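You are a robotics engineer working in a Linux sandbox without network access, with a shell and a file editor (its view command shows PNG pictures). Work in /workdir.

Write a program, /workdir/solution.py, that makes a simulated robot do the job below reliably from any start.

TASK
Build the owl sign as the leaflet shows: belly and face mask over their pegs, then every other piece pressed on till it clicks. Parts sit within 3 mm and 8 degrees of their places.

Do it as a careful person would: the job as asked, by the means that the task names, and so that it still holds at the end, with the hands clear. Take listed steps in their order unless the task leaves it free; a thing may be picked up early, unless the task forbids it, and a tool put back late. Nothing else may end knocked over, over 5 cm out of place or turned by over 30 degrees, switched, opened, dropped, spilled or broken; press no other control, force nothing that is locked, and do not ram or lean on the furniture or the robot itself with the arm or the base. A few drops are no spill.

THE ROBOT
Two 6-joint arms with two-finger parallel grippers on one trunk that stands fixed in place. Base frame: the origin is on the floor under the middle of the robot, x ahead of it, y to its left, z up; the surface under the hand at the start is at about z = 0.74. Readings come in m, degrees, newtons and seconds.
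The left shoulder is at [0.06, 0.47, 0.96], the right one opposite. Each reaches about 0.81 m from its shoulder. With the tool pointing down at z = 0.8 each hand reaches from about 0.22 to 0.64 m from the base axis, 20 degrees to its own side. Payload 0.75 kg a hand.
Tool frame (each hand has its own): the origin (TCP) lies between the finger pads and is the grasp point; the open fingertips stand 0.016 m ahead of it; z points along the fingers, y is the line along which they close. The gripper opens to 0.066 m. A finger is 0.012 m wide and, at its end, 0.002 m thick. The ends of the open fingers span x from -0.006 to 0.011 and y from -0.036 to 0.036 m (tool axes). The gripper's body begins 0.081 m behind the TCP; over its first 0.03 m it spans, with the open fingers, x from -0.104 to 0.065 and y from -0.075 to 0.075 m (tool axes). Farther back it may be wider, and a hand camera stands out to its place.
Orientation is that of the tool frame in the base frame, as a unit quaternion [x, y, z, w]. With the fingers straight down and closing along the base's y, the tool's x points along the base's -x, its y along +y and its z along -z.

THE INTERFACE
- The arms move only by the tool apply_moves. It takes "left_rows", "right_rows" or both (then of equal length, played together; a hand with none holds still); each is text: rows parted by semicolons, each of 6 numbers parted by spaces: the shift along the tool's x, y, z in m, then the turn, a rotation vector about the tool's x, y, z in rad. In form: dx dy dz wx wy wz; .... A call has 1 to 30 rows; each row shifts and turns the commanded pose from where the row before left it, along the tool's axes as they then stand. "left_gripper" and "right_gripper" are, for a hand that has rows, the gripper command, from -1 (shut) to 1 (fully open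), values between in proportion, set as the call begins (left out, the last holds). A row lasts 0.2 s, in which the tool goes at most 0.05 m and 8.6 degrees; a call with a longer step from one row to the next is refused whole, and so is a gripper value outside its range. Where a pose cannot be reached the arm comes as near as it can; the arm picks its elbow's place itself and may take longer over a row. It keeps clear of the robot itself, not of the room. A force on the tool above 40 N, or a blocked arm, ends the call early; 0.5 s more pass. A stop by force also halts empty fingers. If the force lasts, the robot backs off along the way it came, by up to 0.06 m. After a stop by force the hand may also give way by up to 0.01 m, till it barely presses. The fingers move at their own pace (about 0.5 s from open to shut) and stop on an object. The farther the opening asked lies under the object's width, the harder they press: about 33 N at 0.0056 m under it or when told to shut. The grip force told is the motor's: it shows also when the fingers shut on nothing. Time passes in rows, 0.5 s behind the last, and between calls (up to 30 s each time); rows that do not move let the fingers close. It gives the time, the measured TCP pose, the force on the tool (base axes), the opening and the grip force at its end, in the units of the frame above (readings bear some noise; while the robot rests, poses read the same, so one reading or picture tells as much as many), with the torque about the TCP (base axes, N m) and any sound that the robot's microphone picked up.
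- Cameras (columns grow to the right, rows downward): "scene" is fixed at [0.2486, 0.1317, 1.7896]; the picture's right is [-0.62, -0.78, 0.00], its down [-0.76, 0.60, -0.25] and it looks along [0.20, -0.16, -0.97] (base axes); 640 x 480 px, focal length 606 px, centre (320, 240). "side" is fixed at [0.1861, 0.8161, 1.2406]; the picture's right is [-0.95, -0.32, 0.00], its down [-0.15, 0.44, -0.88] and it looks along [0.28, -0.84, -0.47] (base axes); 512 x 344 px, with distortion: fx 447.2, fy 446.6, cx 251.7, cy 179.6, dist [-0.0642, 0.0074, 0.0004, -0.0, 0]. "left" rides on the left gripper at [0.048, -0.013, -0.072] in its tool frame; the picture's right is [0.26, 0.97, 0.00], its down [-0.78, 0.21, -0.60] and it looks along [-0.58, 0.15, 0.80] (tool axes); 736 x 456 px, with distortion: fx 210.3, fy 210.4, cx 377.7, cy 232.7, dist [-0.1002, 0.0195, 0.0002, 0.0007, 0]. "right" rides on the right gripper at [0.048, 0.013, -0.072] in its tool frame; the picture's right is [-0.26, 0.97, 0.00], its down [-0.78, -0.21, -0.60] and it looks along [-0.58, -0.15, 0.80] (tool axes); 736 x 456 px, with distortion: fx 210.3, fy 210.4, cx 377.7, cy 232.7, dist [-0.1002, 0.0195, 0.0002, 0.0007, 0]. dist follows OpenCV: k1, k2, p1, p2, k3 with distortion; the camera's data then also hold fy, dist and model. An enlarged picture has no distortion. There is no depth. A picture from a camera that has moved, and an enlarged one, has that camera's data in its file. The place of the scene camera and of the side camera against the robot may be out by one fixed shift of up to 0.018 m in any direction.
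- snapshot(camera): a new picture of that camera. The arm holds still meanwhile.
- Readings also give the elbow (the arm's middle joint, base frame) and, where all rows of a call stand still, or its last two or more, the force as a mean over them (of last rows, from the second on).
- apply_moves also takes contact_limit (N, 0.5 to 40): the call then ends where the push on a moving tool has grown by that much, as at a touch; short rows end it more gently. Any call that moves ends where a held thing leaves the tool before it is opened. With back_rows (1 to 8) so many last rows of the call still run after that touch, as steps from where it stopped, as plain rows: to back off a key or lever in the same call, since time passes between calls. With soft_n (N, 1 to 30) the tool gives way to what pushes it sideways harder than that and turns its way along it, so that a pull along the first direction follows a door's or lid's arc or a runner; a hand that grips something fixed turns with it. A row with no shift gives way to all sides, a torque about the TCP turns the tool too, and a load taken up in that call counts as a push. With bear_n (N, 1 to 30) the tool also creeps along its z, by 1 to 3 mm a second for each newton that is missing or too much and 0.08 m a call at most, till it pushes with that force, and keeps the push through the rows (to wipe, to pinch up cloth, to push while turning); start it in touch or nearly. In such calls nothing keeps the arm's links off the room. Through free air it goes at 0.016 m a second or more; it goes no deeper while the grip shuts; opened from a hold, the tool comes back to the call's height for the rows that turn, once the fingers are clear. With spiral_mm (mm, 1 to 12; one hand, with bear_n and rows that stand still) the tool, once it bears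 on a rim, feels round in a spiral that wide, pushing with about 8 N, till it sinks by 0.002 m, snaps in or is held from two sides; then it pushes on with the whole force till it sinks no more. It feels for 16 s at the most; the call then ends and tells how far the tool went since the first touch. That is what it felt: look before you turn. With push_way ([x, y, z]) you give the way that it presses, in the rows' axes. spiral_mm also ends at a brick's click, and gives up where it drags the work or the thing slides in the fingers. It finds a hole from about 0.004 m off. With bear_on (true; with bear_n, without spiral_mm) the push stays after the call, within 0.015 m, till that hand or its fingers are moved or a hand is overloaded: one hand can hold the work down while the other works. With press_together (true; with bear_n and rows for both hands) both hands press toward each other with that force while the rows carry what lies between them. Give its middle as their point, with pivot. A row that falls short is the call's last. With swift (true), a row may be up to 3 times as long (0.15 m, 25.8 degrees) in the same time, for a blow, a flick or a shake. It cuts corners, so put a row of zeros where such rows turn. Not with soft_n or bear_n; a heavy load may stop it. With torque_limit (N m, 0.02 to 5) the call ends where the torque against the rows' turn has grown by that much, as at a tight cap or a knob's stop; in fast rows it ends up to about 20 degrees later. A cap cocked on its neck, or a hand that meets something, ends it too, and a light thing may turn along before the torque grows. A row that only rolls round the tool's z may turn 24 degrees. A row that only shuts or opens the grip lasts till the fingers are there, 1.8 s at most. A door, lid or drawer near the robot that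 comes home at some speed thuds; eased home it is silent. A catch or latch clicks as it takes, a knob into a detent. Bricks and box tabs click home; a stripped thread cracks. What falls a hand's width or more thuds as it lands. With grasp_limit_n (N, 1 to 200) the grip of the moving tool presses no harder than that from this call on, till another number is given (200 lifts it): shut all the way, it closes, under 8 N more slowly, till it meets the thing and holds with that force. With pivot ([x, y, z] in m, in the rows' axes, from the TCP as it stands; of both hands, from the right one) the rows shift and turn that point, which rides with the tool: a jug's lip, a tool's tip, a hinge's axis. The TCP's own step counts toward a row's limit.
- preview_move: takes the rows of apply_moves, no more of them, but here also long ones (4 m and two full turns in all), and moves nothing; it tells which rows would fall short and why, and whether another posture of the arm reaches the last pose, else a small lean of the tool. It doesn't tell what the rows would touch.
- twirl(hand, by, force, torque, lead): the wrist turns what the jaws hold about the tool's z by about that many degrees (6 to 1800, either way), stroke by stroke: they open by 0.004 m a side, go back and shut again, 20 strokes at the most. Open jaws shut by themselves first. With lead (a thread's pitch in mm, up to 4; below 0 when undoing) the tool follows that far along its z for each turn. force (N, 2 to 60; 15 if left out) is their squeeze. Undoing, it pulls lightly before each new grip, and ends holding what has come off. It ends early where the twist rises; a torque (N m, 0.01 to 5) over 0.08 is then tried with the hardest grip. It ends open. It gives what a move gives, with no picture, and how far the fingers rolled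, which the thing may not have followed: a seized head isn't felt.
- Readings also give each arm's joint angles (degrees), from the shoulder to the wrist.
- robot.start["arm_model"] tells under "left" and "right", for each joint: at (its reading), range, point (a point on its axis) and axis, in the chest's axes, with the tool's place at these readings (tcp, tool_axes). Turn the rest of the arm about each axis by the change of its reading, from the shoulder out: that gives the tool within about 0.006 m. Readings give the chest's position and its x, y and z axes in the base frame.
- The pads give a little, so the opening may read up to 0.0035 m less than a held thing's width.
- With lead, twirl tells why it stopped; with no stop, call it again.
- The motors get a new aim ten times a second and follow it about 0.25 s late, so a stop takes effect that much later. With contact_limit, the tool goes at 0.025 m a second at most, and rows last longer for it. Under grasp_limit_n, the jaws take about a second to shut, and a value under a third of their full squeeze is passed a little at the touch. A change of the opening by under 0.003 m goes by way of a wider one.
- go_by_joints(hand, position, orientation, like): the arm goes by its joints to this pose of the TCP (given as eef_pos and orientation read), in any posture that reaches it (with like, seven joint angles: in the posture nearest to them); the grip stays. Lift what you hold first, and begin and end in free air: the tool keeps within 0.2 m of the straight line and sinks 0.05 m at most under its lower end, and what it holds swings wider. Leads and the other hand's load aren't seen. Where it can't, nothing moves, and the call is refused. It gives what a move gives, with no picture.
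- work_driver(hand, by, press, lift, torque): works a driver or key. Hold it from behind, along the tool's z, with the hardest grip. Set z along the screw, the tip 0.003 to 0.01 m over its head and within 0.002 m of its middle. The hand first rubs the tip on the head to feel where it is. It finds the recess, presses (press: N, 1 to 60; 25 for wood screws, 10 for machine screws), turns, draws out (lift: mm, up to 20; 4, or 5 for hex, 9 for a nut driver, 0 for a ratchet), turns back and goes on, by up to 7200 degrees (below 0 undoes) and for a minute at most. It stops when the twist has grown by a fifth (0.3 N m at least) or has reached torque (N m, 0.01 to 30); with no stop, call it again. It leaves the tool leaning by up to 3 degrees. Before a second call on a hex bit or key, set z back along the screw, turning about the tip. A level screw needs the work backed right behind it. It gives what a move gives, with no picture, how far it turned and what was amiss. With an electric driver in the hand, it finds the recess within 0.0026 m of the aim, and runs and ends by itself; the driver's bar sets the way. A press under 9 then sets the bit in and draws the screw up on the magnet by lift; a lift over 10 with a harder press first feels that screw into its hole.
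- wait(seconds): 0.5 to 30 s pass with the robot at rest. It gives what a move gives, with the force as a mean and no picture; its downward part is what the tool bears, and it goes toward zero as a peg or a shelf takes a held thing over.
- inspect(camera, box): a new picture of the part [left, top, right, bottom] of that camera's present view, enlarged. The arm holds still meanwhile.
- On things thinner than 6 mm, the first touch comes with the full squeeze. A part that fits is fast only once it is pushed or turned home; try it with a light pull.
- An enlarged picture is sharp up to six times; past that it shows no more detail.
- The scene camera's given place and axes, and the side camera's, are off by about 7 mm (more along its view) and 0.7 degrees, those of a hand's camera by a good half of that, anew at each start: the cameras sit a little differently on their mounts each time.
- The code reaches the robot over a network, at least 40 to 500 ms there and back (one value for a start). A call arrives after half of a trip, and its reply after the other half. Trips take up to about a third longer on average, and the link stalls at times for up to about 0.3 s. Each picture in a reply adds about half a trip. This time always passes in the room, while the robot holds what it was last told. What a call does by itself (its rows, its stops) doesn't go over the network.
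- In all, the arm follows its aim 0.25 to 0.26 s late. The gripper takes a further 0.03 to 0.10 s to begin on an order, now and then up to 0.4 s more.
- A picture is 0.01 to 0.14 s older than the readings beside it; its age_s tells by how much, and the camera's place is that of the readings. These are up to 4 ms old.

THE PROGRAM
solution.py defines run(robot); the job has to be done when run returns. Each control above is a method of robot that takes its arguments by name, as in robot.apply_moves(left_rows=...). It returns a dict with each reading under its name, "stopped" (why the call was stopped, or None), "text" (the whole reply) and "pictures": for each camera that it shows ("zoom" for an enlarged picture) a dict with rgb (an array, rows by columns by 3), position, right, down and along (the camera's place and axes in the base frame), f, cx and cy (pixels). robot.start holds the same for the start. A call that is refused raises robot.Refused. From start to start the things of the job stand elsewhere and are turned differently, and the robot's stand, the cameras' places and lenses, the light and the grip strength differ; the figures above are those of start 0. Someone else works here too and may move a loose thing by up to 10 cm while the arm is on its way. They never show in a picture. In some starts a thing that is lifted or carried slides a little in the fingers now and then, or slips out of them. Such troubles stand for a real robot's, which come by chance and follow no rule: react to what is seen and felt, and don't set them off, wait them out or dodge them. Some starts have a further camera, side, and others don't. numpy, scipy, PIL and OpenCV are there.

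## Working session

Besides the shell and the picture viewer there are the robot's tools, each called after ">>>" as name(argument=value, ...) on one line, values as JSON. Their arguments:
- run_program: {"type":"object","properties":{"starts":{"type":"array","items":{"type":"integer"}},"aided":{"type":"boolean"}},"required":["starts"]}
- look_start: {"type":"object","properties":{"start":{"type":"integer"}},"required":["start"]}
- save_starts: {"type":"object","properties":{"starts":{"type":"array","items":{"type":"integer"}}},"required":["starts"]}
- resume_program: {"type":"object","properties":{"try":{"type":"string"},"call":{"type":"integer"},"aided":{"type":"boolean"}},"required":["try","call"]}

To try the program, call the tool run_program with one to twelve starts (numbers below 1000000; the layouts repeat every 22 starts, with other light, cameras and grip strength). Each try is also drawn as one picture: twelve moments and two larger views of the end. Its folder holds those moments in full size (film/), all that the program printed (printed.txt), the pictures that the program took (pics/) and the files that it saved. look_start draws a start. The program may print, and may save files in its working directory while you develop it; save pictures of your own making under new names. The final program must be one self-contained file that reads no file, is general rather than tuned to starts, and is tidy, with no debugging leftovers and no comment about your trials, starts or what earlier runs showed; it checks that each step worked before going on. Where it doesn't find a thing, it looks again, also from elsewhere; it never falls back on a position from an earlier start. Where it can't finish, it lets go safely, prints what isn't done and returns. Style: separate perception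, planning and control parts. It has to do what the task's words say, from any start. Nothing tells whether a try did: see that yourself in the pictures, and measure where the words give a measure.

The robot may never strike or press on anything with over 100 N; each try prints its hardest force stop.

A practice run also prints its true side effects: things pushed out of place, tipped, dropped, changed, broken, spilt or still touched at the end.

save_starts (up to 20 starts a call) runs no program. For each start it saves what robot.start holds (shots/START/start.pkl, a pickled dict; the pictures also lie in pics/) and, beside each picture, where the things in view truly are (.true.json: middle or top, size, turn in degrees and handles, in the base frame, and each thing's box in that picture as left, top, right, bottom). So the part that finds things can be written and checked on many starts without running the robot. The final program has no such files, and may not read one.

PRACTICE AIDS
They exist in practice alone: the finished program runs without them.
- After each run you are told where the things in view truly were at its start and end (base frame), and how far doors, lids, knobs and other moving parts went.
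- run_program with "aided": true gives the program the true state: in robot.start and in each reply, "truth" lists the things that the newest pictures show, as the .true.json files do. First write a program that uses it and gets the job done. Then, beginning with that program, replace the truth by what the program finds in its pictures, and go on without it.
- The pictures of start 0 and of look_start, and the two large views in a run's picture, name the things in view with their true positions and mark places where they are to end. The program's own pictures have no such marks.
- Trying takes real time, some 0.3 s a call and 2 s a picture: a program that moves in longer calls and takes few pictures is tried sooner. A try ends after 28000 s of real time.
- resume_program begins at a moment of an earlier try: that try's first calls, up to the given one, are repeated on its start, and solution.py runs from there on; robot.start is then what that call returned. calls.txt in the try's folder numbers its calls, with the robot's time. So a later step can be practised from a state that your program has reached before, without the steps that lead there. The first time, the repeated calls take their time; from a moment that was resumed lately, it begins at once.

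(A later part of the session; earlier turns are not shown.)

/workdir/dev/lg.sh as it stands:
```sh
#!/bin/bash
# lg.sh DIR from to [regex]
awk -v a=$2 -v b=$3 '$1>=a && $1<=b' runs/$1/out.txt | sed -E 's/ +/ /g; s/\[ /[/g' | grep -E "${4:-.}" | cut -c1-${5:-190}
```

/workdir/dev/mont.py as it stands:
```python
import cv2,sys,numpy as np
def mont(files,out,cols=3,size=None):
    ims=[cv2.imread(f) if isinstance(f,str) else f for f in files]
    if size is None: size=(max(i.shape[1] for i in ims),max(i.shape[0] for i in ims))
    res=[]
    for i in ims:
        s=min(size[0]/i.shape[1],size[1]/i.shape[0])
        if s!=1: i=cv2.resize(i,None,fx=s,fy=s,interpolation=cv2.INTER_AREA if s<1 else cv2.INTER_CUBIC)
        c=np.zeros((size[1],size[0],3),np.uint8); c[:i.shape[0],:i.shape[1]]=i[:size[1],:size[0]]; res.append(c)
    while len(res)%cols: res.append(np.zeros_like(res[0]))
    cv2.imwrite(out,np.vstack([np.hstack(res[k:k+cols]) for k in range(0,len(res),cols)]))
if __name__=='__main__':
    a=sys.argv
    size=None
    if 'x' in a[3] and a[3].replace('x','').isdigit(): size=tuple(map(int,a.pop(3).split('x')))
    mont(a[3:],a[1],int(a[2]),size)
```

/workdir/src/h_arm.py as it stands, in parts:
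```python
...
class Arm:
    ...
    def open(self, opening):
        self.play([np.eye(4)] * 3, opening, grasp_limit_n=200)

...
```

```bash
cd /workdir; cat src/d_search.py
```

```text
# ----------------------------------------------------------------------------
# Perception: finding things whose place is not known
# ----------------------------------------------------------------------------

WORK_LOW, WORK_HIGH = np.array([0.16, -0.58]), np.array([0.86, 0.58])

# For each colour: how to weigh the log colours, the range in which its pieces stand out, and their hues.
TINTS = {"orange": ((1, -0.8, -0.2), (0.22, 0.75), (25, 70)), "red": ((1, -1, 0), (0.25, 0.9), (-30, 28)),
         "yellow": ((0.3, 0.7, -1), (0.35, 1.1), (68, 105)), "green": ((-0.7, 1, -0.3), (0.08, 0.4), (100, 170)),
         "white": ((0, 0.2, 0.8), (4.5, 5.58), None)}


class Plan:
    """A view redrawn as from straight above, true for things at height z."""

    def __init__(self, view, z, cell, low=WORK_LOW, high=WORK_HIGH):
        self.low, self.z, self.cell = np.asarray(low), z, cell
        columns, rows = np.ceil((high - self.low) / cell).astype(int)
        pixels = view.project(self.points(np.stack(np.meshgrid(np.arange(columns), np.arange(rows)), -1)))
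        self.seen = view.shows(pixels, view.cover())
        self.logs = log_colour(view.colours(pixels))

    def points(self, cells):
        return with_z(self.low + np.asarray(cells) * self.cell, self.z)

    def cells(self, points):
        return (points[..., :2] - self.low) / self.cell

    def channel(self, weights):
        return self.logs @ np.array(weights, np.float32)

    def match(self, values, pattern, extent, yaws):
        """The flat pose at which a pattern of weights agrees best with the values."""
        axis = np.arange(-int(extent / self.cell), int(extent / self.cell) + 1) * self.cell / MM
        kernel = pattern(np.stack(np.meshgrid(axis, axis), -1)).astype(np.float32)
        values = np.where(self.seen, values, 0).astype(np.float32)

        def best_at(yaw):
            warp = cv2.getRotationMatrix2D((len(axis) // 2,) * 2, -np.degrees(yaw), 1)
            agreement = cv2.filter2D(values, -1, cv2.warpAffine(kernel, warp, kernel.shape),
                                     borderType=cv2.BORDER_CONSTANT)
            _, score, _, cell = cv2.minMaxLoc(agreement)
            return score, cell, yaw
        yaw = max(map(best_at, yaws))[2]
        _, cell, yaw = max(map(best_at, yaw + np.linspace(-0.6, 0.6, 9) * (yaws[1] - yaws[0])))
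        return flat_pose(*self.points(cell), yaw)

    def blobs(self, tint, smallest, largest, allowed):
        """The borders, in cells, of patches of this colour with an area in the range, in square millimetres."""
        weights, span, _ = TINTS[tint]
        values = cv2.GaussianBlur(self.channel(weights), (0, 0), 0.6)
        for level in np.linspace(*span, 24 if tint == "white" else 12):
            patches = ((values > level) & self.seen).astype(np.uint8)
            patches = cv2.morphologyEx(patches, cv2.MORPH_OPEN, np.ones((2, 2), np.uint8))
            borders, family = cv2.findContours(patches, cv2.RETR_CCOMP, cv2.CHAIN_APPROX_NONE)
            for border, links in zip(borders, family[0] if borders else ()):
                if links[3] < 0 and smallest < cv2.contourArea(border) * (self.cell / MM) ** 2 < largest:
                    if allowed(self.points(border[:, 0].mean(0))):
                        yield border[:, 0] - 0.5


def rim(shape, width):
    """Weights of 1 just inside a shape and -1 just outside."""
    return lambda p: -np.sign(shape(p)) * (np.abs(shape(p)) < width)


def plaque_models(done):
    return [PLAQUE] + [kind.model.top_at(place) for kind, place in done if kind.clicks]


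def find_plaque(view, z, done):
    plan = Plan(view, z, 3 * MM)
    blueness = np.clip((plan.channel((-1, 0, 1)) - 0.1) / 0.15, -1, 1)
    guess = plan.match(blueness, lambda p: -np.sign(SKY(p)) * (BASE(p) < 12), 0.165, np.radians(np.arange(0, 360, 6)))
    return fit_edges(plaque_models(done), view, guess, 6 * MM, [0.02, 0.02, 0.03, 0.03, 0.03, 0.1], mounted(guess, done))


def find_board(view, z):
    plan = Plan(view, z, 2.5 * MM)
    greyness = plan.channel((-1, 0, 1))
    greyness = np.clip(greyness - cv2.blur(np.minimum(greyness, -0.1), (25, 25)), -0.06, 0.06)
    return plan.match(greyness, rim(BOARD, 12), 0.38, np.radians(np.arange(-90, 90, 3)))


def find_leaflet(view, z):
    """The pose of the middle of the leaflet's front edge, with x toward its back."""
    plan = Plan(view, z, 3 * MM)
    whiteness = plan.channel((-1, 0, 2))
    whiteness = np.clip(whiteness - np.median(whiteness[plan.seen]), -0.1, 0.7)
    return plan.match(whiteness, lambda p: rim(LEAFLET, 12)(p) * (p[..., 0] < 30), 0.23,
                      np.radians(np.arange(-60, 60, 3)))


TRIAL_TILTS = np.array([(0.0, 0.0, 0.0)] + [(tilt * np.cos(way), tilt * np.sin(way), 0) for tilt in (0.25, 0.5, 0.72)
                                            for way in np.arange(8) * np.pi / 4])
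TRIAL_YAWS = np.array([turn(yaw * UP) for yaw in np.arange(48) * np.pi / 24])
LYING = np.concatenate([turn(tilt) @ TRIAL_YAWS for tilt in TRIAL_TILTS])


def standing_axes(kind):
    """The ways a piece can stand on its side: on the edges of its hull that lie under its middle."""
    hull = cv2.convexHull(np.float32(kind.ring - kind.middle)[:, :2] / MM, clockwise=False)[:, 0]
    edges = np.roll(hull, -1, 0) - hull
    share = -np.sum(hull * edges, 1) / norm(edges) ** 2
    feet = edges[(share > 0) & (share < 1) | (norm(edges) > 8)]
    spins = np.unique(np.round(-np.arctan2(feet[:, 1], feet[:, 0]) / 0.15)) * 0.15
    return np.concatenate([TRIAL_YAWS @ turn((np.pi / 2, 0, 0)) @ turn(spin * UP) for spin in spins])


def guess_poses(kind, plan, border, eye, trials):
    """Poses that would show the piece with this border, the likeliest first, and how many mm each is off."""
    centre = centroid(border)[0]
    reach = int(1.3 * kind.radius / plan.cell) + 4
    away = np.ones((2 * reach + 1,) * 2, np.uint8)
    local = np.clip(np.rint(border - centre).astype(int) + reach, 0, 2 * reach)
    away[local[:, 1], local[:, 0]] = 0
    gaps = cv2.distanceTransform(away, cv2.DIST_L2, 3) * plan.cell / MM
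    middle = plan.points(centre)
    sight = (middle - eye) / (middle - eye)[2]
    trials = trials[trials[:, :, 2] @ unit(sight) > 0.2]
    rings = (kind.ring[::1 + len(kind.ring) // 60] - kind.middle) @ np.swapaxes(trials, -1, -2)
    cells = np.clip(np.rint((rings - rings[..., 2:] * sight)[..., :2] / plan.cell).astype(int) + reach, 0, 2 * reach)
    misses = np.sqrt(np.mean(gaps[cells[..., 1], cells[..., 0]] ** 2, -1)) + 0.35 * angle_between(trials[:, :, 2], UP)
    guesses = []
    for _ in range(4):
        axes = trials[np.argmin(misses)]
        guesses.append((misses.min(), make_pose(middle - axes @ kind.middle, axes)))
        apart = angle_between(trials[:, :, 0], axes[:, 0]) * (kind is not EYE)
        misses[(angle_between(trials[:, :, 2], axes[:, 2]) < 0.45) & (apart < 0.8)] = np.inf
    return guesses


def has_tint(kind, colour):
    red, green = -np.diff(colour)
    hues = TINTS[kind.tint][2]
    if hues is None:
        return np.hypot(red, green) < 0.42 and colour.mean() > 4.2
    return np.hypot(red, green) > 0.25 and hues[0] < np.degrees(np.arctan2(green, red)) < hues[1]


def merit(kind, view, fit, blocked):
    """How well a fit explains the picture, about 1 at best: edges, colour, dark walls and engraving count."""
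    model, pose = kind.model, fit.pose
    top = seen_logs(view, apply(pose, model.inner_points[0]), blocked)
    if len(top) < 5 or not has_tint(kind, np.median(top, 0)):
        return 0.0
    score = fit.support - 0.3 * min(fit.error, 1)
    lines = seen_logs(view, apply(pose, kind.engraving), blocked)
    if len(lines) > 10:
        score += np.clip(top.mean() - lines.mean(), -0.1, 0.3)
    points, normals = apply(pose, model.points[model.is_foot]), model.normals[model.is_foot] @ pose[:3, :3].T
    facing = np.sum(normals * unit(view.eye - points), 1)
    for chosen, offset, dark in ((facing > 0.25, 0.0, True), (facing < -0.05, 1.3 * MM, False)):
        down = 0.6 if dark else 0.0
        beside = seen_logs(view, (points + (1 - down) * THICKNESS * pose[:3, 2] + offset * normals)[chosen], blocked)
        wrong = (beside[:, 1] < min(np.median(top[:, 1]) - 0.2, 4.35)) != dark
        score -= 0.3 * wrong.sum() / len(points)
    return score


def right_way_up(kind, view, pose, blocked):
    """The belly's outline is the same both ways round; its scallops tell which way it lies."""
    if kind is not BELLY:
        return pose
    ways = [pose, pose @ flat_pose(0, 0, 0, np.pi)]
    pixels = view.project(np.array([apply(way, kind.engraving) for way in ways]))
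    return ways[np.argmin(np.sum(log_colour(view.colours(pixels)).mean(-1) * view.shows(pixels, blocked).all(0), 1))]


def find_pieces(kinds, view, z, allowed, trials=LYING):
    """One piece for each of these kinds, as far as the view shows them, as (merit, kind, pose), the surest first."""
    plan, blocked = Plan(view, z, MM), view.cover()
    found = []
    for kind in set(kinds):
        spots = [guess_poses(kind, plan, border, view.eye, trials)
                 for border in plan.blobs(kind.tint, 0.4 * kind.area, 1.3 * kind.area, allowed)]
        tried = []
        for guesses in sorted(spots, key=lambda guesses: guesses[0][0]):
            place = apply(guesses[0][1], kind.middle)
            if guesses[0][0] > 3 or len(tried) == 4 or any(norm(place - other) < 0.012 for other in tried):
                continue
            tried.append(place)
            fits = [fit_edges([kind.model], view, pose, 3 * MM, [0.01, 0.01, 0.005, 0.15, 0.15, 0.3])
                    for miss, pose in guesses if miss < guesses[0][0] + 1.2]
            for fit in fits:
                fit.pose = right_way_up(kind, view, fit.pose, blocked)
            best = max(fits, key=lambda fit: merit(kind, view, fit, blocked) - 0.1 * tilt_of(fit.pose))
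            found.append((merit(kind, view, best, blocked), kind, best.pose))
    pieces, wanted = [], list(kinds)
    for score, kind, pose in sorted(found, key=lambda piece: -piece[0]):
        if score > 0.4 and kind in wanted and all(norm(pose[:2, 3] - other[:2, 3]) > 0.015 for _, _, other in pieces):
            wanted.remove(kind)
            pieces.append((score, kind, pose))
    return pieces


def find_patches(kind, view, z, allowed):
    """The middles of the clearest patches of the kind's colour, whatever their shape."""
    plan = Plan(view, z, MM)
    middles = plan.points(np.reshape([border.mean(0) for border in
                                      plan.blobs(kind.tint, 0.08 * kind.area, 1.3 * kind.area, allowed)], (-1, 2)))
    patches = []
    while len(middles) and len(patches) < 3:
        together = norm(middles[:, None] - middles) < 0.015
        group = together[np.argmax(together.sum(1))]
        patches.append(middles[group].mean(0))
        middles = middles[~group]
    return patches


def fit_piece(kind, view, pose, reach, leeway, solids=(), axes=np.eye(3)):
    """Fit a piece; if part of its outline is left unexplained, go on from there with a longer reach."""
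    fit = fit_edges([kind.model], view, pose, reach, leeway, solids, axes)
    if 0.4 < fit.support < 0.93:
        again = fit_edges([kind.model], view, fit.pose, 9 * MM, leeway, solids, axes)
        return max(fit, again, key=lambda one: one.support)
    return fit


def refine_piece(kind, view, guess, solids, reach):
    """The merit and pose of the best fit near a guess whose tilt may be wrong."""
    middle = apply(guess, kind.middle)
    level = shifted(levelled(guess), middle - apply(levelled(guess), kind.middle))
    starts = [level, guess, level] + [turned_about(level, tilt, middle) for tilt in TRIAL_TILTS[9:17]]
    blocked = view.cover(solids, guess)
    best, pose = -np.inf, guess
    for rank, start in enumerate(starts):
        if rank < 2 or best < 0.85:
            tilt = 0.2 if rank else 0.01
            fit = fit_piece(kind, view, start, reach, [0.01, 0.01, 0.006, tilt, tilt, 0.3], solids)
            fit.pose = right_way_up(kind, view, fit.pose, blocked)
            score = merit(kind, view, fit, blocked) - 0.08 * tilt_of(fit.pose)
            if score > best:
                best, pose = score, fit.pose
    return best, pose


def between_fingers(kind, pose, tool):
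    """The piece's pose shifted along the line of closing till it lies midway between the fingertips."""
    ring = apply(inverse(tool) @ pose, kind.felt_ring - 0.6 * THICKNESS * UP) - TIP
    span = ring[np.abs(ring[:, 0]) <= max(TIP_HALF_WIDTH, np.abs(ring[:, 0]).min()), 1]
    return shifted(pose, -(span.max() + span.min()) / 2 * tool[:3, 1])


def refine_load(kind, view, guess, tool):
    """The best fit of a held piece, which may have turned, sagged or slid between the fingers."""
    best, tip = Fit(guess), apply(tool, TIP)
    way = np.cross(tool[:3, 1], guess[:3, 2])
    for spin, sag, slide in sorted(itertools.product(range(-4, 5), (0, -1.2, 1.2), (0, -1.1, 1.1)), key=norm):
        if best.support < (0.93 if norm([spin, sag, slide]) < 1.8 else 0.75) and (abs(spin) < 2 or not sag * slide):
            start = turned_about(guess, 0.17 * spin * guess[:3, 2] + 0.2 * sag * tool[:3, 1], tip)
            start = between_fingers(kind, shifted(start, 5 * MM * slide * way), tool)
            fit = fit_piece(kind, view, start, 3.5 * MM, [2.5 * MM, 1.5 * MM, 2 * MM, 0.06, 0.1, 0.1], (), tool[:3, :3])
            if fit.support > best.support + 0.06 * (best.support > 0):
                best = fit
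    return best


def refine_plaque(view, guess, done, doubt):
    """The best fit of the plaque and the pieces on it, near a guess that may be off by as much as doubt."""
    models, best = plaque_models(done), Fit(guess)
    for x, y in sorted(itertools.product((0, -1, 1), repeat=2), key=norm):
        if best.support < 0.75:
            fit = Fit(shifted(guess, (doubt * x, doubt * y, 0)))
            for reach, leeway in ((max(0.7 * doubt, 3 * MM), (2 * doubt, 8 * doubt)), (2 * MM, (0.01, 0.05))):
                fit = fit_edges(models, view, fit.pose, reach, np.repeat(leeway, 3), mounted(fit.pose, done))
            best = max(best, fit, key=lambda one: one.support)
    return best
```

```bash
cd /workdir; python3 dev/mont.py view/m.png 3 520x400 runs/024_start27/o0072_piece.jpg runs/024_start27/o0074_piece.jpg runs/024_start27/o0086_piece.jpg runs/024_start27/o0088_piece.jpg runs/024_start27/o0100_piece.jpg runs/024_start27/o0102_piece.jpg; dev/lg.sh 024_start40 55 125 . 200
```

```text
 55 150.1 piece branch see_piece<size_up<prepare merit 0.95 moved [0.3 -4.8 3.9 0.5 -4.4 -0. ] at [699.7 -209. 754.8] tilt 0.7 0.2s
 55 150.1 pick branch cost 28.6 right q [17. 66. 46. 27. 33. -57.] tip [15.6 3.7 -2.8] lean 40 w 49.3 0.7s
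 57 162.6 mv r travel<size_up<prepare p [700.3 -228.3 810.3] err [1.1 1.1 -0.9 0.2 -0. -0.1] F [-4. -0.8 1.3] w 65.9
 58 162.6 piece branch see_piece<size_up<prepare merit 0.73 moved [2.8 4.7 -4.3 -0.6 5.1 0.3] at [702.6 -204.4 750.5] tilt 4.5 2.1s
 59 162.6 find see_piece<size_up<prepare branch 0.82 [702.5 -207.2 750.5] t0 n[-0. 0. 1.]
 59 162.6 piece branch see_piece<size_up<prepare merit 0.85 moved [-0.7 0.4 1.7 -2.3 6. -1.4] at [700.9 -204.3 752.2] tilt 6.1 0.5s
 59 162.6 pick branch cost inf 0.4s
 59 162.6 nudge branch 12.3 right [736.4 -252.6 752.2] [694.3 -265.4 752.2] lean 50
 60 185.4 mv r travel<shove<prepare p [725.9 -254.5 794.4] err [-0.2 -1.9 -0.5 -0.2 0.3 0.1] F [-3. -1.9 1.3] w 0.2
 61 187.0 mv r approach<shove<prepare p [726.4 -252. 784. ] err [0.3 0.6 0.2 0.1 0.3 -0.5] F [-3.5 -2.2 1.4] w 0.2
 62 188.4 cr r approach<shove err [1.6 2.6 7.4 0.3 -0.4 0.3] F [-0.9 -0.2 1.2] w 0.2
 63 189.8 cr r approach<shove err [1.3 2. 3.7 0.2 -0.5 0.1] F [0. -0.2 0.9] w 0.2
 64 191.0 cr r approach<shove err [-0.5 -0.7 -0.5 -0.2 0.3 0.1] F [0.4 -0.5 0.1] w 0.2
 65 192.3 cr r lower<shove err [-1.4 -1.8 5.2 -0.4 0.6 0.1] F [-4.3 -2. 1.9] w 0.2
 66 193.7 cr r lower<shove err [-0.3 -0.6 0. 0.1 0.6 -0.2] F [-4.6 -2.3 1.5] w 0.2
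 66 193.7 lower shove left 0.0
 67 198.5 mv r shove<prepare<go p [685.4 -266. 765.1] err [1.3 -0.5 0.2 0.2 0.1 -0.1] F [5.6 2.3 -3.2] w 0.2
 68 199.6 relax r moved [-0.1 -0.1 -0. 0. -0.2 -0.1] F [1.9 0.3 -0.6]
 69 201.9 mv r rise<shove<prepare p [682.3 -266.3 788. ] err [-2.9 -0.3 -7. -0.2 0.8 0.1] F [2.1 1. -2.8] w 0.2
 70 207.8 mv r park<overview<survey p [247.2 -524.2 1023.7] err [-2.8 5.8 3.7 -0.1 -2.1 -0.2] F [2.4 -0.9 0.2] w 65.8
 74 207.8 plaque overview<survey<locate sup 0.92 n 836 e 0.16 moved [-0. -0. -0. 0. 0. -0.] 0.3s
 74 207.8 survey plaque [516.9 26.8 759. ] -89.9 belly [406.9 342. 759.3] t1; left wing [330.2 -24.2 751.5] t4; right wing [273.8 -177.9 762.1] t35; eye [506.3 -205. 759.2] t1; moon [601.1 351.4 759.4
 74 207.8 pick branch cost 15.9 right q [14. 67. 41. 26. 52. 122.] tip [28.2 1.4 -0.1] lean -32 w 29.0 0.3s
 76 224.1 mv r travel<size_up<prepare p [659.5 -253.9 796. ] err [-8.6 -3.5 -13. -0.3 1.6 -0. ] F [-5. -0.5 1.1] w 65.8
 77 224.1 piece branch see_piece<size_up<prepare merit 0.90 moved [1.5 -1. -1.6 0.2 -5.6 0.7] at [677.7 -213.5 750.1] tilt 1.3 0.2s
 77 224.1 pick branch cost 21.0 right q [22. 67. 44. 18. 37. 140.] tip [-31.4 2.3 -1.5] lean -36 w 36.4 0.8s
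 78 228.7 mv r travel<size_up<prepare p [677.6 -191.8 803.4] err [1.6 -0.8 -1.4 -0.1 0.2 0. ] F [-2.4 -1.8 0.6] w 65.8
 79 228.7 piece branch see_piece<size_up<prepare merit 0.87 moved [-0.1 0. 0. -0.2 -0.6 0. ] at [677.6 -213.5 750.1] tilt 2.0 0.2s
 79 228.7 pick branch cost 20.8 right q [22. 66. 45. 18. 35. 139.] tip [-31.4 2.4 -1.3] lean -36 w 36.4 0.7s
 79 228.7 nudge branch inf
 80 234.2 mv r approach<take<go p [677.4 -191. 778.8] err [1.8 -0.2 1.9 0.1 -0.3 0. ] F [0.2 -0.3 1.3] w 46.1
 81 235.5 cr r approach<take err [-0.1 -0.5 1.3 0.1 -0. -0.3] F [-5.3 -2.1 1.1] w 46.1
 82 237.1 cr r lower<take err [-1.3 -0.4 -1.2 -0.1 0.3 0.1] F [-5.8 -1.3 1.9] w 46.1
 82 237.1 lower take left -1.2
 83 238.5 cr r lower<take err [1. 0.6 1.7 0.1 0. 0.1] F [-3. -0.8 0.7] w 46.1
 84 239.8 cr r lower<take err [1.5 0.7 -0.3 0.2 -0.3 -0.3] F [3.7 0.5 3.3] w 45.9
 84 239.8 lower take left -0.3
 86 244.2 TEXT ['stopped in row 3 (right hand): the held thing left the tool; the commanded pose is now the measured one'] stopped in row 3 (right hand): the held thing left the tool; the commanded po
 86 244.2 close r moved [0.4 3.3 5.4 0.2 -0.6 0.2] F [-2. 0. 1.4] w 0.1
 86 244.2 === SETBACK the right arm did not get through: stopped in row 3 (right hand): the held thing left the tool; the commanded pose is now the measured one
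 87 245.3 relax r moved [0.4 0.6 0.7 0.2 -0.3 0.2] F [1.8 0.7 -1.4]
 88 246.9 open r moved [0.1 -0.3 0. -0. -0. 0.1] F [2.8 0.8 -1.2] w 6.1
 89 249.2 mv r rise<recover<persist p [678.6 -186.9 793.1] err [0.4 -0.2 -2.7 -0.1 0. -0.2] F [6.5 3. -3.3] w 6.1
 91 258.7 mv r park<overview<survey p [249.1 -531.1 1023.9] err [-0.9 -1.1 3.9 0.5 -1.9 -0. ] F [1.2 -0.1 1.7] w 65.6
 95 258.7 plaque overview<survey<locate sup 0.92 n 836 e 0.16 moved [-0. 0. -0. -0. -0. -0.] 0.2s
 95 258.7 survey plaque [516.9 26.8 759. ] -89.9 belly [406.9 342. 759.3] t1; left wing [330.2 -24.2 751.5] t4; right wing [273.8 -177.9 762.1] t35; eye [506.3 -205. 759.3] t1; moon [601.1 351.4 759.4
 95 258.7 pick branch cost 15.8 right q [15. 66. 47. 32. 43. 120.] tip [13.4 1.8 -1.1] lean -38 w 30.6 0.7s
 97 276.1 mv r travel<size_up<prepare p [667. -237.2 791. ] err [-7. 0.2 -15. -0.5 1.5 0.2] F [-4. -1.4 1. ] w 65.6
 98 276.1 piece branch see_piece<size_up<prepare merit 0.90 moved [1.2 -0.8 -1.2 0.1 -5.3 0.4] at [683.1 -214.5 750.1] tilt 1.1 0.2s
 98 276.1 pick branch cost 13.3 right q [18. 66. 44. 26. 40. -71.] tip [-2.3 0.9 -2.8] lean 35 w 24.2 0.4s
 100 287.5 mv r travel<size_up<prepare p [679.7 -220. 807.7] err [0.4 -2.4 0.8 0.2 0.1 -0.5] F [-6.2 -1.4 1. ] w 65.6
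 101 287.5 piece branch see_piece<size_up<prepare merit 0.90 moved [1. 0.6 0.1 -0.2 2.3 -0.1] at [684.1 -213.9 750.1] tilt 1.2 0.3s
 101 287.5 pick branch cost 14.0 right q [19. 65. 46. 18. 37. -52.] tip [-1.9 1.7 -3.1] lean 34 w 29.0 0.3s
 102 290.4 mv r approach<take<go p [680.4 -215.4 777.7] err [0.6 0.4 -0.9 -0.2 -0. 0.2] F [-5. -1.4 1.6] w 38.6
 103 291.8 cr r approach<take err [1.1 0.8 4.3 -0.2 0.1 0.3] F [-1.7 -1. 0.3] w 38.6
 104 292.9 cr r approach<take err [0.7 0.8 2.8 -0.1 0. 0.1] F [-3.1 -0.9 1.1] w 38.6
 105 294.5 cr r lower<take err [-0.6 0.8 1.3 0.1 0.3 -0.1] F [-2.1 0.1 1.8] w 38.6
 106 295.6 cr r lower<take err [-0.8 1. 0.5 0.1 0.3 -0.1] F [0. 0.5 0.8] w 38.6
 106 295.6 lower take left 0.5
 107 297.0 cr r lower<take err [-0.3 0.9 2.1 0.1 0.1 -0. ] F [-3.4 -1.4 2.6] w 38.6
 108 298.1 cr r lower<take err [0.4 0.3 1.5 0.2 0.1 -0.6] F [-3.9 -1.5 5.4] w 38.6
 109 299.3 cr r lower<take err [0.6 0.4 1.5 0.1 0.1 -0.4] F [-3. -0.3 3.6] w 38.6
 110 300.4 cr r lower<take err [1.4 0.6 0.9 -0. -0.5 0.2] F [-0.9 0.1 2.8] w 38.6
 110 300.4 lower take left 0.9
 112 304.6 close r moved [4.9 -6.1 0.3 -1.3 -1.6 1.2] F [6.5 1.3 1.8] w 22.8
 113 306.1 TEXT ['stopped in row 5 (right hand): the held thing left the tool; the commanded pose is now the measured one'] stopped in row 5 (right hand): the held thing left the tool; the commanded p
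 113 306.1 mv r rise<take<go p [687.5 -225.3 774.2] err [0.4 -3.3 -18.7 0. -0.1 -0.3] F [0.7 -0.9 0.1] w 0.0
 113 306.1 === SETBACK the right arm did not get through: stopped in row 5 (right hand): the held thing left the tool; the commanded pose is now the measured one
 114 307.3 relax r moved [0.2 0.6 -0.9 0.1 -0.2 0. ] F [4.9 0.9 -0.3]
 115 308.6 open r moved [-0.8 0.1 0.2 0.1 0.2 0.2] F [-4.1 -1.6 0.3] w 5.9
 116 311.0 mv r rise<recover<persist p [684.3 -224. 796. ] err [-2.5 0.6 -7.5 -0. 0.8 0.3] F [2.9 0.8 -2.6] w 5.9
 117 316.8 mv r park<overview<survey p [247.4 -528.6 1025.5] err [-2.6 1.4 5.5 0.6 -2.1 -0.3] F [2.8 0.3 1.2] w 65.7
 121 316.8 plaque overview<survey<locate sup 0.92 n 832 e 0.16 moved [-0.7 -0.1 -0.1 -0. -0. -0.1] 0.3s
 121 316.8 survey plaque [516.2 26.8 759. ] -90.0 belly [406.9 342.2 759.3] t1; left wing [330.2 -24.2 751.5] t4; right wing [273.8 -177.9 762.1] t35; eye [505.3 -205.1 759.3] t1; moon [601. 351.1 759
 121 316.8 pick branch cost 12.3 right q [16. 67. 42. 23. 45. 133.] tip [13.1 1.7 -4.9] lean -33 w 29.8 0.4s
 123 335.2 mv r travel<size_up<prepare p [670.2 -241.2 787. ] err [-7.2 -2.1 -15.8 -0.4 1.2 -0.1] F [-5.6 -1.8 1.2] w 65.7
 124 335.2 piece branch see_piece<size_up<prepare merit 0.92 moved [1.2 -0.9 -0.8 -1. -5.5 0.2] at [688.2 -218.3 750.2] tilt 1.3 0.2s
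 124 335.2 pick branch cost 9.6 right q [16. 66. 43. 21. 44. 105.] tip [12.7 0. -2.6] lean -29 w 20.0 0.5s
 125 339.4 mv r travel<size_up<prepare p [680.6 -241. 803.6] err [2. -1.2 -0.9 0.1 0.2 -0.2] F [-5.8 -2.7 0.8] w 65.7
```

View /workdir/view/m.png

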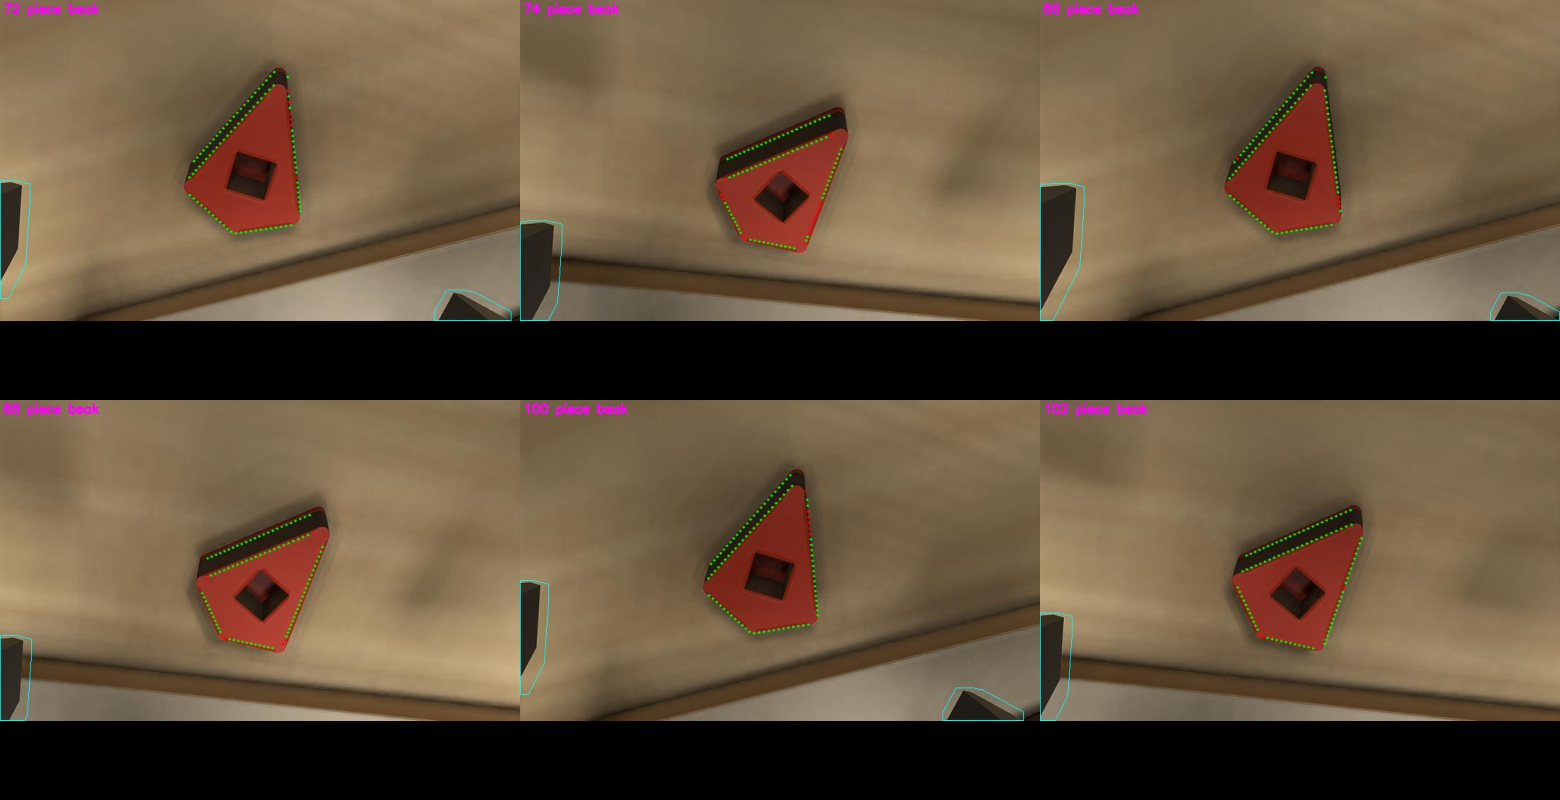

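```bash
cd /workdir; grep -E "survey" runs/024_start27/out.txt | grep -v "mv \|plaque over" | head -3 | grep -oE "beak \[[^]]*\] t[0-9]+"; for r in 024_start27 023_start5; do grep TRUTH runs/$r/out.txt | grep -oE "beak[^;]*;"; done; python3 - <<'E'
import json,glob
for s in (5,27,225):
    for f in glob.glob(f'shots/{s}/pics/*scene*.true.json'):
        d=json.load(open(f)); d=d if isinstance(d,list) else d.get('things',d)
        for t in d:
            if 'beak' in t['name']: print(s,t)
E
dev/lg.sh 023_start5 45 75 'find|patch|piece|shove<' 230; cat src/b_models.py
```

```text
beak [334.  -45.9 754.9] t66
beak [324.4 -43.3 751.4] t10
beak [321. -59. 745.] y56.0 t180;
beak [345. -62. 753.] y109.0 t49;
5 {'name': 'owl beak', 'centre': [0.335, -0.061, 0.753], 'size': [0.023, 0.029, 0.01], 'yaw': 84.0, 'tilt': 90, 'foot_top_z': [0.735, 0.772], 'box': [380, 300, 393, 309]}


# ----------------------------------------------------------------------------
# The kit: shapes in millimetres, with z = 0 on a thing's coloured top
# ----------------------------------------------------------------------------

THICKNESS = 10 * MM
PEG_LENGTH = 8 * MM


class Face:
    """A level face of one colour, and the edge of it that pictures show."""

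    def __init__(self, shape, top, bottom, edge=None):
        self.shape, self.top, self.bottom, self.edge = shape, top, bottom, edge or shape


class Model:
    """Points and outward normals along the edges of a thing's faces, and along the foot of its wall.

    The colour of the top runs down the outer wall by the height of the band. Edges that face a rare way weigh more.
    """

    def __init__(self, faces, extent, spacing, shade, feet, band=0.0):
        self.shade, self.floor = shade, -band
        rows = []
        for number, face in enumerate(faces):
            for rank, border in enumerate(sorted(outlines(face.edge, extent, spacing), key=len, reverse=True)):
                normals = unit(slope(face.edge, border))
                aside = 0.5 * normals[:, ::-1] * (-1, 1)
                smooth = np.sum(unit(slope(face.edge, border + aside))
                                * unit(slope(face.edge, border - aside)), 1) > 0.85
                for is_foot in range(2 if feet and rank == 0 else 1):
                    height, paint = (face.bottom, 0) if is_foot else (face.top, band * (rank == 0))
                    rows += [(*point * MM, height * MM, *normal, 0, number, paint, is_foot)
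                             for point, normal in zip(border[smooth], normals[smooth])]
        rows = np.array(rows)
        self.points, self.normals, self.face_index = rows[:, :3], rows[:, 3:6], rows[:, 6].astype(int)
        self.band, self.is_foot = rows[:, 7], rows[:, 8] > 0
        squares = self.normals[:, :2] ** 2
        self.weights = np.mean(squares / squares.mean(0), 1) * np.where(self.is_foot, 0.3, 1.0)
        axis = np.arange(-extent, extent, 2 * spacing)
        grid = np.stack(np.meshgrid(axis, axis), -1).reshape(-1, 2)
        self.inner_points = [with_z(grid[face.shape(grid) < -2.5], face.top) * MM for face in faces]
        self.neighbours = np.array([np.argsort(norm(self.inner_points[face] - point))[:21]
                                    for face, point in zip(self.face_index, self.points)])

    def top_at(self, place):
        """A sparser model of the top alone, moved to this place."""
        moved, keep = copy.copy(self), np.flatnonzero(~self.is_foot)[::3]
        for name in ("points", "normals", "face_index", "band", "is_foot", "weights", "neighbours"):
            setattr(moved, name, getattr(self, name)[keep])
        moved.points, moved.normals = apply(place, moved.points), moved.normals @ place[:3, :3].T
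        moved.inner_points = [apply(place, points) for points in self.inner_points]
        moved.floor = self.floor + place[2, 3]
        return moved


class Kind:
    """One sort of piece: its outline, colour, sockets, engraved lines, and the outline that fingers meet."""

    def __init__(self, name, shape, tint, sockets, cuts=(), lines=(), clicks=True, felt=None):
        self.name, self.shape, self.tint, self.clicks = name, shape, tint, clicks
        self.engraving = with_z(np.reshape(lines, (-1, 2)), 0.0) * MM
        self.sockets = with_z(sockets, -10.0) * MM
        self.model = Model([Face(without(shape, *cuts), 0, -10)], 80, 1.0, 0.35, feet=True, band=2 * MM * clicks)
        self.ring, self.felt_ring = (with_z(outlines(s, 80, 2.0)[0], 0.0) * MM for s in (shape, felt or shape))
        self.middle, self.area = centroid(self.ring[:, :2] / MM)
        self.middle = with_z(self.middle, 0.0) * MM
        self.radius = norm(self.ring - self.middle).max()

    def solid(self, pose):
        """The lower and the upper ring of the piece at this pose."""
        return apply(pose, np.stack([self.ring - THICKNESS * UP, self.ring]))


WING_SHAPE = polygon([(-6, 27), (0.2, 27.8), (8.1, 13.6), (8.3, -12.9), (0, -31), (-5.7, -20.4), (-9.6, 9)], 8)
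FEATHERS = np.array([np.linspace(a, b, 10) for x, tip in ((-8, -3.7), (-1, -0.2), (6, 3.3))
                     for a, b in (((x, 19), (x + 2.5, -3)), ((x + 2.5, -3), (tip, -25.5)))])
SCALLOPS = [(x + 4.7 * np.cos(a), y - 4.7 * np.sin(a)) for a in np.linspace(0.3, np.pi - 0.3, 7)
            for x, y in ((-11, 8.3), (0, 8.3), (11, 8.3), (-16, -1.7), (-5.5, -1.7), (5.5, -1.7), (16, -1.7))]
BELLY = Kind("belly", ellipse(0, 0, 26, 33), "white", [(0, 16), (0, -16)],
             [ellipse(0, 16, 3.3), ellipse(0, -16, 3.3)], SCALLOPS, clicks=False)
MASK = Kind("face mask", union(ellipse(29, 0, 26.5), ellipse(-29, 0, 26.5), ellipse(0, -12, 17, 27)), "white",
            [(29, 0), (-29, 0), (0, -22)],
            [ellipse(29, 0, 3.3), ellipse(-29, 0, 3.3), box(0, -22, 8.3, 8.3)], clicks=False)
RIGHT_WING = Kind("right wing", WING_SHAPE, "orange", [(0.3, 15.4), (0.3, -18.6)], lines=FEATHERS)
LEFT_WING = Kind("left wing", mirrored(WING_SHAPE), "orange", [(-0.3, 15.4), (-0.3, -18.6)],
                 lines=FEATHERS * (-1, 1))
BEAK = Kind("beak", polygon([(0, 12.84), (9.92, 7.69), (0, -13.04), (-9.92, 7.69)], 1.69), "red", [(0, 2.3)])
EYE = Kind("eye", ellipse(0, 0, 18.5), "yellow", [(0, 0)], [ellipse(0, 0, 9)])
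MOON = Kind("moon", without(ellipse(0, 0, 20), ellipse(-16.72, 5.71, 16.43)), "white", [(8, 0)],
            felt=without(ellipse(0, 0, 20), ellipse(-22.9, 7.8, 16.43)))
BRANCH = Kind("branch", union(box(0, 0, 150, 20, 8), polygon([(53.8, 6), (70, 17)], 4)), "green",
              [(-52, 0), (36, 0)])
KINDS = (BELLY, MASK, LEFT_WING, RIGHT_WING, BEAK, EYE, MOON, BRANCH)

EAR = polygon([(39.3, 78.2), (64, 100), (64, 44.4)])
BODY = union(ellipse(0, 46, 64, 40), ellipse(0, -18, 50, 64), EAR, mirrored(EAR))
BAR = box(-4, -89, 130, 12, 5)
BASE = box(0, 0, 216, 220, 20)
PADS = [box(x, -27, 14, 56, 6) for x in (-37, 37)]
STARS = union(*[star(x, y, radius + 0.25, 0.43) for x, y, radius in
                [(-85, 85, 7), (0, 99, 4), (-88, 20, 5), (90, 12, 6), (-82, -50, 6), (86, -40, 4)]])
SKY = without(BASE, BODY, BAR)
PLAQUE = Model([Face(SKY, 0, -10, BASE), Face(SKY, 0, 0, lambda p: -STARS(p)), Face(BODY, 3, 0), Face(BAR, 3, 0)],
               115, 2.0, 0.7, feet=False)

PEGS = [(ellipse(x, y, 3), top) for x, y, top in
        [(-29, 46, 21), (29, 46, 21), (0, -20, 11), (0, -52, 11), (-37, -10, 21), (-37, -44, 21), (37, -10, 21),
         (37, -44, 21), (-52, -89, 11), (36, -89, 11)]] + [(box(0, 24, 8, 8), 21), (box(92, 78, 8, 8), 8)]
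BOARD = box(0, 0, 270, 680)
LEAFLET = box(125, 0, 250, 420)

# The leaflet's steps: each piece, and where its top ends up on the plaque.
STEPS = [(kind, flat_pose(x * MM, y * MM, z * MM)) for kind, x, y, z in [
    (BELLY, 0, -36, 13), (MASK, 0, 46, 13), (LEFT_WING, -36.7, -25.4, 23), (RIGHT_WING, 36.7, -25.4, 23),
    (BEAK, 0, 21.7, 23), (EYE, -29, 46, 23), (EYE, 29, 46, 23), (MOON, 84, 78, 10), (BRANCH, 0, -89, 13)]]


def prism(shape, extent, bottom, top, spacing=3.0):
    ring = outlines(shape, extent, spacing)[0]
    return np.stack([with_z(ring, float(bottom)), with_z(ring, float(top))]) * MM


def slab(x, y, bottom, top):
    ring = [(x[0], y[0]), (x[1], y[0]), (x[1], y[1]), (x[0], y[1])]
    return np.stack([with_z(ring, bottom), with_z(ring, top)]) * MM


PLAQUE_LAYERS = [prism(BASE, 115, -10, 0, 8), prism(BODY, 115, 0, 3), prism(BAR, 115, 0, 3)]
PLAQUE_STUDS = [prism(pad, 60, 3, 13) for pad in PADS] + [prism(peg, 100, 0, top) for peg, top in PEGS]
BOARD_THICKNESS = 9 * MM
BOARD_SLAB = slab((-135, 135), (-340, 340), -9.0, 0.0)
LEAFLET_HALF_WIDTH, LEAFLET_SLOPE = 0.215, 0.3


def mounted(plaque, done):
    """The solids that stand on the plaque at this pose once these steps are done."""
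    return [apply(plaque, stud) for stud in PLAQUE_STUDS] + [kind.solid(plaque @ place) for kind, place in done]


# The gripper in the tool frame. Each finger is a wedge whose end is a short edge along x.
FULL_OPENING = 0.066
TIP = np.array([3, 0, 16]) * MM
TIP_HALF_WIDTH = 5 * MM
FINGER_SECTIONS = [((16, -2, 8, 0, 2), (-40, -21, 20, 4, 25)), ((-38, -21, 20, 4, 27), (-58, -21, 24, 4, 30)),
                   ((-58, -30, 10, 4, 40), (-70, -60, 10, 4, 60))]
HAND_BLOCKS = [slab((-104, 65), (-75, 75), -81.0, -111.0), slab((35, 62), (-30, 30), -62.0, -81.0),
               slab((-60, 60), (-60, 60), -111.0, -240.0)]


def finger_solids(opening):
    return [np.array([[(x, side * (opening / 2 / MM + y), z) for x, y in ((x0, y0), (x1, y0), (x1, y1), (x0, y1))]
                      for z, x0, x1, y0, y1 in section]) * MM for section in FINGER_SECTIONS for side in (-1, 1)]


def surface_points(rings, fractions, per_side):
    """Points on the walls of a four-sided solid."""
    levels = rings[0] + np.reshape(fractions, (-1, 1, 1)) * (rings[1] - rings[0])
    steps = np.arange(per_side)[:, None, None, None] / per_side
    return (levels + steps * (np.roll(levels, 1, 1) - levels)).reshape(-1, 3)


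FINGER_POINTS = np.vstack([surface_points(rings, [0, 0.06, 0.15, 0.3, 0.55, 1], 2) for rings in finger_solids(0)[:2]])
FINGER_SIDES = np.repeat([[0, -0.5, 0], [0, 0.5, 0]], len(FINGER_POINTS) // 2, 0)
HAND_POINTS = np.vstack([surface_points(rings, [0, 1], 5 if rank == 0 else 2) for rank, rings in enumerate(HAND_BLOCKS)])


def finger_points(openings):
    return FINGER_POINTS + np.asarray(openings)[..., None, None] * FINGER_SIDES
```

```bash
cd /workdir; grep -E "find|patch|piece|shove<|SETB|load" runs/023_start5/out.txt | sed -E 's/ +/ /g' | cut -c1-200; ls runs/023_start5/*find*; cat dev/t18.py; cat dev/lib.py
```

```text
 77 112.8 patches [[ 343.2 -65.9 756. ]
 80 149.0 find note_pieces<search<locate
 84 164.1 find note_pieces<search<locate
 86 169.8 find note_pieces<search<locate beak 0.85 [341.5 -64.8 751.3] t90 n[-1. 0.1 -0. ]
 109 211.2 piece beak see_piece<size_up<prepare merit 0.87 moved [-0.3 1.3 0.2 -0.1 1.1 0.1] at [352.1 -63.8 755.2] tilt 48.1 0.2s
 120 226.4 load beak sup 1.00 n 45 e 0.15 moved [ 0.3 0.3 0.4 -0.5 -1.7 -0.2] tilt 49.7 tip [ 0. 7.2 -6.6] 0.1s
runs/023_start5/o0080_find.jpg
runs/023_start5/o0084_find.jpg
runs/023_start5/o0086_find.jpg
# refit all dumped piece / load / plaque views of a run; compare with a saved baseline
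exec(open('/workdir/dev/lib.py').read())
import os
what,out=sys.argv[1],sys.argv[2]; R={}
for d in sorted(sum([glob.glob(f'runs/{r}_start*') for r in sys.argv[3:]],[])):
    for e in load_dump(d[5:]):
        if not e['tag'].startswith(what): continue
        t=time.process_time()
        if what=='piece': m,p=refine_piece(e['kind'],e['view'],e['guess'],e['solids'],5*MM)
        elif what=='load': f=refine_load(e['kind'],e['view'],e['guess'],e['tool']); m,p=f.support,f.pose
        else: f=refine_plaque(e['view'],e['guess'],STEPS[:e['done']],4*MM); m,p=f.support,f.pose
        R[d[5:],e['n'],e['tag']]=(m,p,time.process_time()-t)
pickle.dump(R,open(f'/tmp/{what}_{out}.pkl','wb'))
print(what,len(R),'mean',np.mean([r[0] for r in R.values()]).round(3),'time',np.mean([r[2] for r in R.values()]).round(2))
if out!='old' and os.path.exists(f'/tmp/{what}_old.pkl'):
    O=pickle.load(open(f'/tmp/{what}_old.pkl','rb'))
    for k,r in R.items():
        o=O[k]; d=dd(r[1],o[1]); d[5]*='eye' not in k[2]
        if abs(o[0]-r[0])>.12 or norm(d[:3])>1.5 or norm(d[3:])>4 or r[0]<.7: print(*k,f'{o[0]:.2f}->{r[0]:.2f}',d.round(1))
import sys,glob,pickle,time,json
for f in sorted(glob.glob('/workdir/src/*.py')): exec(compile(open(f).read(),f,'exec'))
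np.set_printoptions(precision=2,suppress=True,linewidth=200)
sys.path.insert(0,'/workdir/dev')
from mont import mont
def draw(view,m,pose,solids=(),reach=.001,im=None):
    if im is None: im=view.rgb.astype(np.uint8)[:,:,::-1].copy()
    e=Edges(view,[view.cover(solids,pose@flat_pose(0,0,m.floor)),view.cover(solids)],m,pose,reach)
    if not len(e.points): return im
    px=view.project(apply(pose,e.points))
    for p,a,b,s in zip(px,np.sum((px-e.pixels)*e.across,-1),e.strength,e.scale):
        cv2.circle(im,tuple(np.rint(p*16).astype(int).tolist()),20,(0,255,0) if abs(a)<max(1,.00025*s) and b>.3 else (0,0,255),-1,cv2.LINE_AA,4)
    return im
def rpose(r,h): return make_pose(r[h+'_eef_pos'],Rotation.from_quat(r[h+'_orientation']).as_matrix())
def dd(a,b):
    d=difference(a,b); return np.r_[d[:3]*1e3,np.degrees(d[3:])]
def to_view(d):
    v=View.__new__(View); v.foreground=[]; v.__dict__.update(d); v.rgb=v.rgb.astype(np.float32); return v
def load_mosaic(f):
    d,t=pickle.load(open(f,'rb')); return to_view(d),t
def load_dump(d):
    D=pickle.load(open(f'/workdir/runs/{d}/dump.pkl','rb'))
    for e in D:
        v=dict(e['view']); v['rgb']=cv2.imdecode(v['rgb'],1); v['blocked']=cv2.imdecode(v['blocked'],0); e['view']=to_view(v); e['run']=d
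        e['kind']=next((k for k in KINDS if e['tag'].endswith(k.name)),None)
    return D
```

```bash
cd /workdir; cat src/a_geometry.py | sed -n 100,202p; cat dev/ed.py; cat dev/t11.py
```

```text
def wrapped(angle):
    return (angle + np.pi) % (2 * np.pi) - np.pi


def norm(vectors):
    return np.linalg.norm(vectors, axis=-1)


def unit(vectors):
    return vectors / np.maximum(norm(vectors), 1e-12)[..., None]


def with_z(points, z):
    points = np.asarray(points, float)
    return np.concatenate([points, np.broadcast_to(z, points.shape[:-1])[..., None]], -1)


def centroid(corners):
    """The middle and the area of a polygon."""
    moments = cv2.moments(np.asarray(corners, np.float32))
    return np.array([moments["m10"], moments["m01"]]) / max(moments["m00"], 1e-9), moments["m00"]


# Flat shapes are signed distance functions of points in millimetres.

def ellipse(x, y, a, b=None):
    radii = np.array([a, b or a], float)

    def distance(p):
        q = (p - (x, y)) / radii + 1e-9
        return norm(q) * (norm(q) - 1) / norm(q / radii)
    return distance


def polygon(corners, radius=0.0):
    """A polygon, or a line if it has two corners, widened by radius."""
    corners = np.asarray(corners, float)

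    def distance(p):
        nearest = np.full(p.shape[:-1], np.inf)
        inside = np.zeros(p.shape[:-1], bool)
        for a, b in zip(corners, np.roll(corners, -1, 0)):
            edge, q = b - a, p - a
            along = np.clip(q @ edge / (edge @ edge), 0, 1)
            nearest = np.minimum(nearest, norm(q - along[..., None] * edge))
            if edge[1]:
                inside ^= (((a[1] > p[..., 1]) != (b[1] > p[..., 1]))
                           & (q[..., 0] < q[..., 1] * edge[0] / edge[1]))
        return np.where(inside, -nearest, nearest) - radius
    return distance


def box(x, y, width, height, radius=0.0):
    def distance(p):
        q = np.abs(p - (x, y)) - (width / 2 - radius, height / 2 - radius)
        return norm(np.maximum(q, 0)) + np.minimum(q.max(-1), 0) - radius
    return distance


def star(x, y, radius, waist=0.42):
    angles = np.pi / 2 + np.arange(10) * np.pi / 5
    radii = radius * np.tile([1, waist], 5)
    return polygon(np.c_[x + radii * np.cos(angles), y + radii * np.sin(angles)])


def union(*shapes):
    return lambda p: np.min([shape(p) for shape in shapes], axis=0)


def without(shape, *cuts):
    return lambda p: np.max([shape(p)] + [-cut(p) for cut in cuts], axis=0)


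def mirrored(shape):
    return lambda p: shape(p * (-1, 1))


def slope(shape, p, step=0.01):
    return np.stack([shape(p + d) - shape(p - d) for d in step * np.eye(2)], -1) / (2 * step)


def outlines(shape, extent, spacing):
    """The shape's closed borders, each as evenly spaced points in millimetres."""
    cell = 0.5
    axis = np.arange(-extent, extent, cell)
    inside = shape(np.stack(np.meshgrid(axis, axis), -1)) < 0
    borders = []
    for contour in cv2.findContours(inside.astype(np.uint8), cv2.RETR_LIST, cv2.CHAIN_APPROX_NONE)[0]:
        points = contour[:, 0] * cell - extent
        if len(points) < 12:
            continue
        for resample in (True, False):
            for _ in range(3):
                points = points - shape(points)[:, None] * unit(slope(shape, points))
            if resample:
                ring = np.vstack([points, points[:1]])
                length = np.r_[0, np.cumsum(norm(np.diff(ring, axis=0)))]
                stops = np.linspace(0, length[-1], max(12, int(length[-1] / spacing)), endpoint=False)
                points = np.c_[np.interp(stops, length, ring[:, 0]), np.interp(stops, length, ring[:, 1])]
        borders.append(points)
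    return borders
def sub(path, old, new, count=1):
    s=open(path).read()
    assert old in s, (path, old[:70])
    open(path,'w').write(s.replace(old,new,count))
def between(path, a, b, new):
    s=open(path).read(); i=s.index(a); j=s.index(b,i) if b else len(s)
    open(path,'w').write(s[:i]+new+s[j:])
exec(open('/workdir/dev/lib.py').read())
ims=[]
for f in sorted(glob.glob('runs/011*/mosaic.pkl')):
    v,T=load_mosaic(f); t0=time.time()
    tp=[t for t in T if 'plaque' in t['name']][0]; P=flat_pose(*tp['centre'][:2],.759,np.radians(tp['yaw']))
    fp=find_plaque(v,.759,[]); print(f[14:17],end='')
    v.pose=flat_pose(*P[:3,3],yaw_of(fp.pose))@inverse(fp.pose)@v.pose
    B=find_board(v,.749); tb=[t for t in json.load(open(f'shots/{int(f[14:17])%22}/pics/000_scene.true.json'))['things'] if 'board' in t['name']][0]; ('board',dd(B,flat_pose(*tb['centre'][:2],.749,np.radians(tb['yaw']+90)))[[0,1,5]])
    Lf=find_leaflet(v,.74); t0=time.time()
    ok=lambda p:BASE(apply(inverse(P),p)[:2]/MM)>0 and LEAFLET(apply(inverse(Lf),p)[:2]/MM)>0
    R=find_pieces(KINDS,v,.756,ok); s=''
    for m,k,p in R:
        c=apply(p,np.r_[(k.ring.min(0)+k.ring.max(0))[:2]/2,-.005])
        t=min([t for t in T if k.name in t['name']],key=lambda t:norm(c-t['centre']))
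        e=(c-t['centre'])*1e3; dy=np.degrees(wrapped(yaw_of(p)-np.radians(t['yaw'])))*(k is not EYE); ti=np.degrees(tilt_of(p))
        bad=norm(e[:2])>9 or abs(dy)>6 or abs(ti-t['tilt'])>12 or m<.7
        s+=f"{k.name[:6]} {m:.2f}"+(f" **{e.round()} yaw{dy:.0f} tilt{ti:.0f}/{t['tilt']} " if bad else '')+'; '
    print('   ',len(R),s)
```

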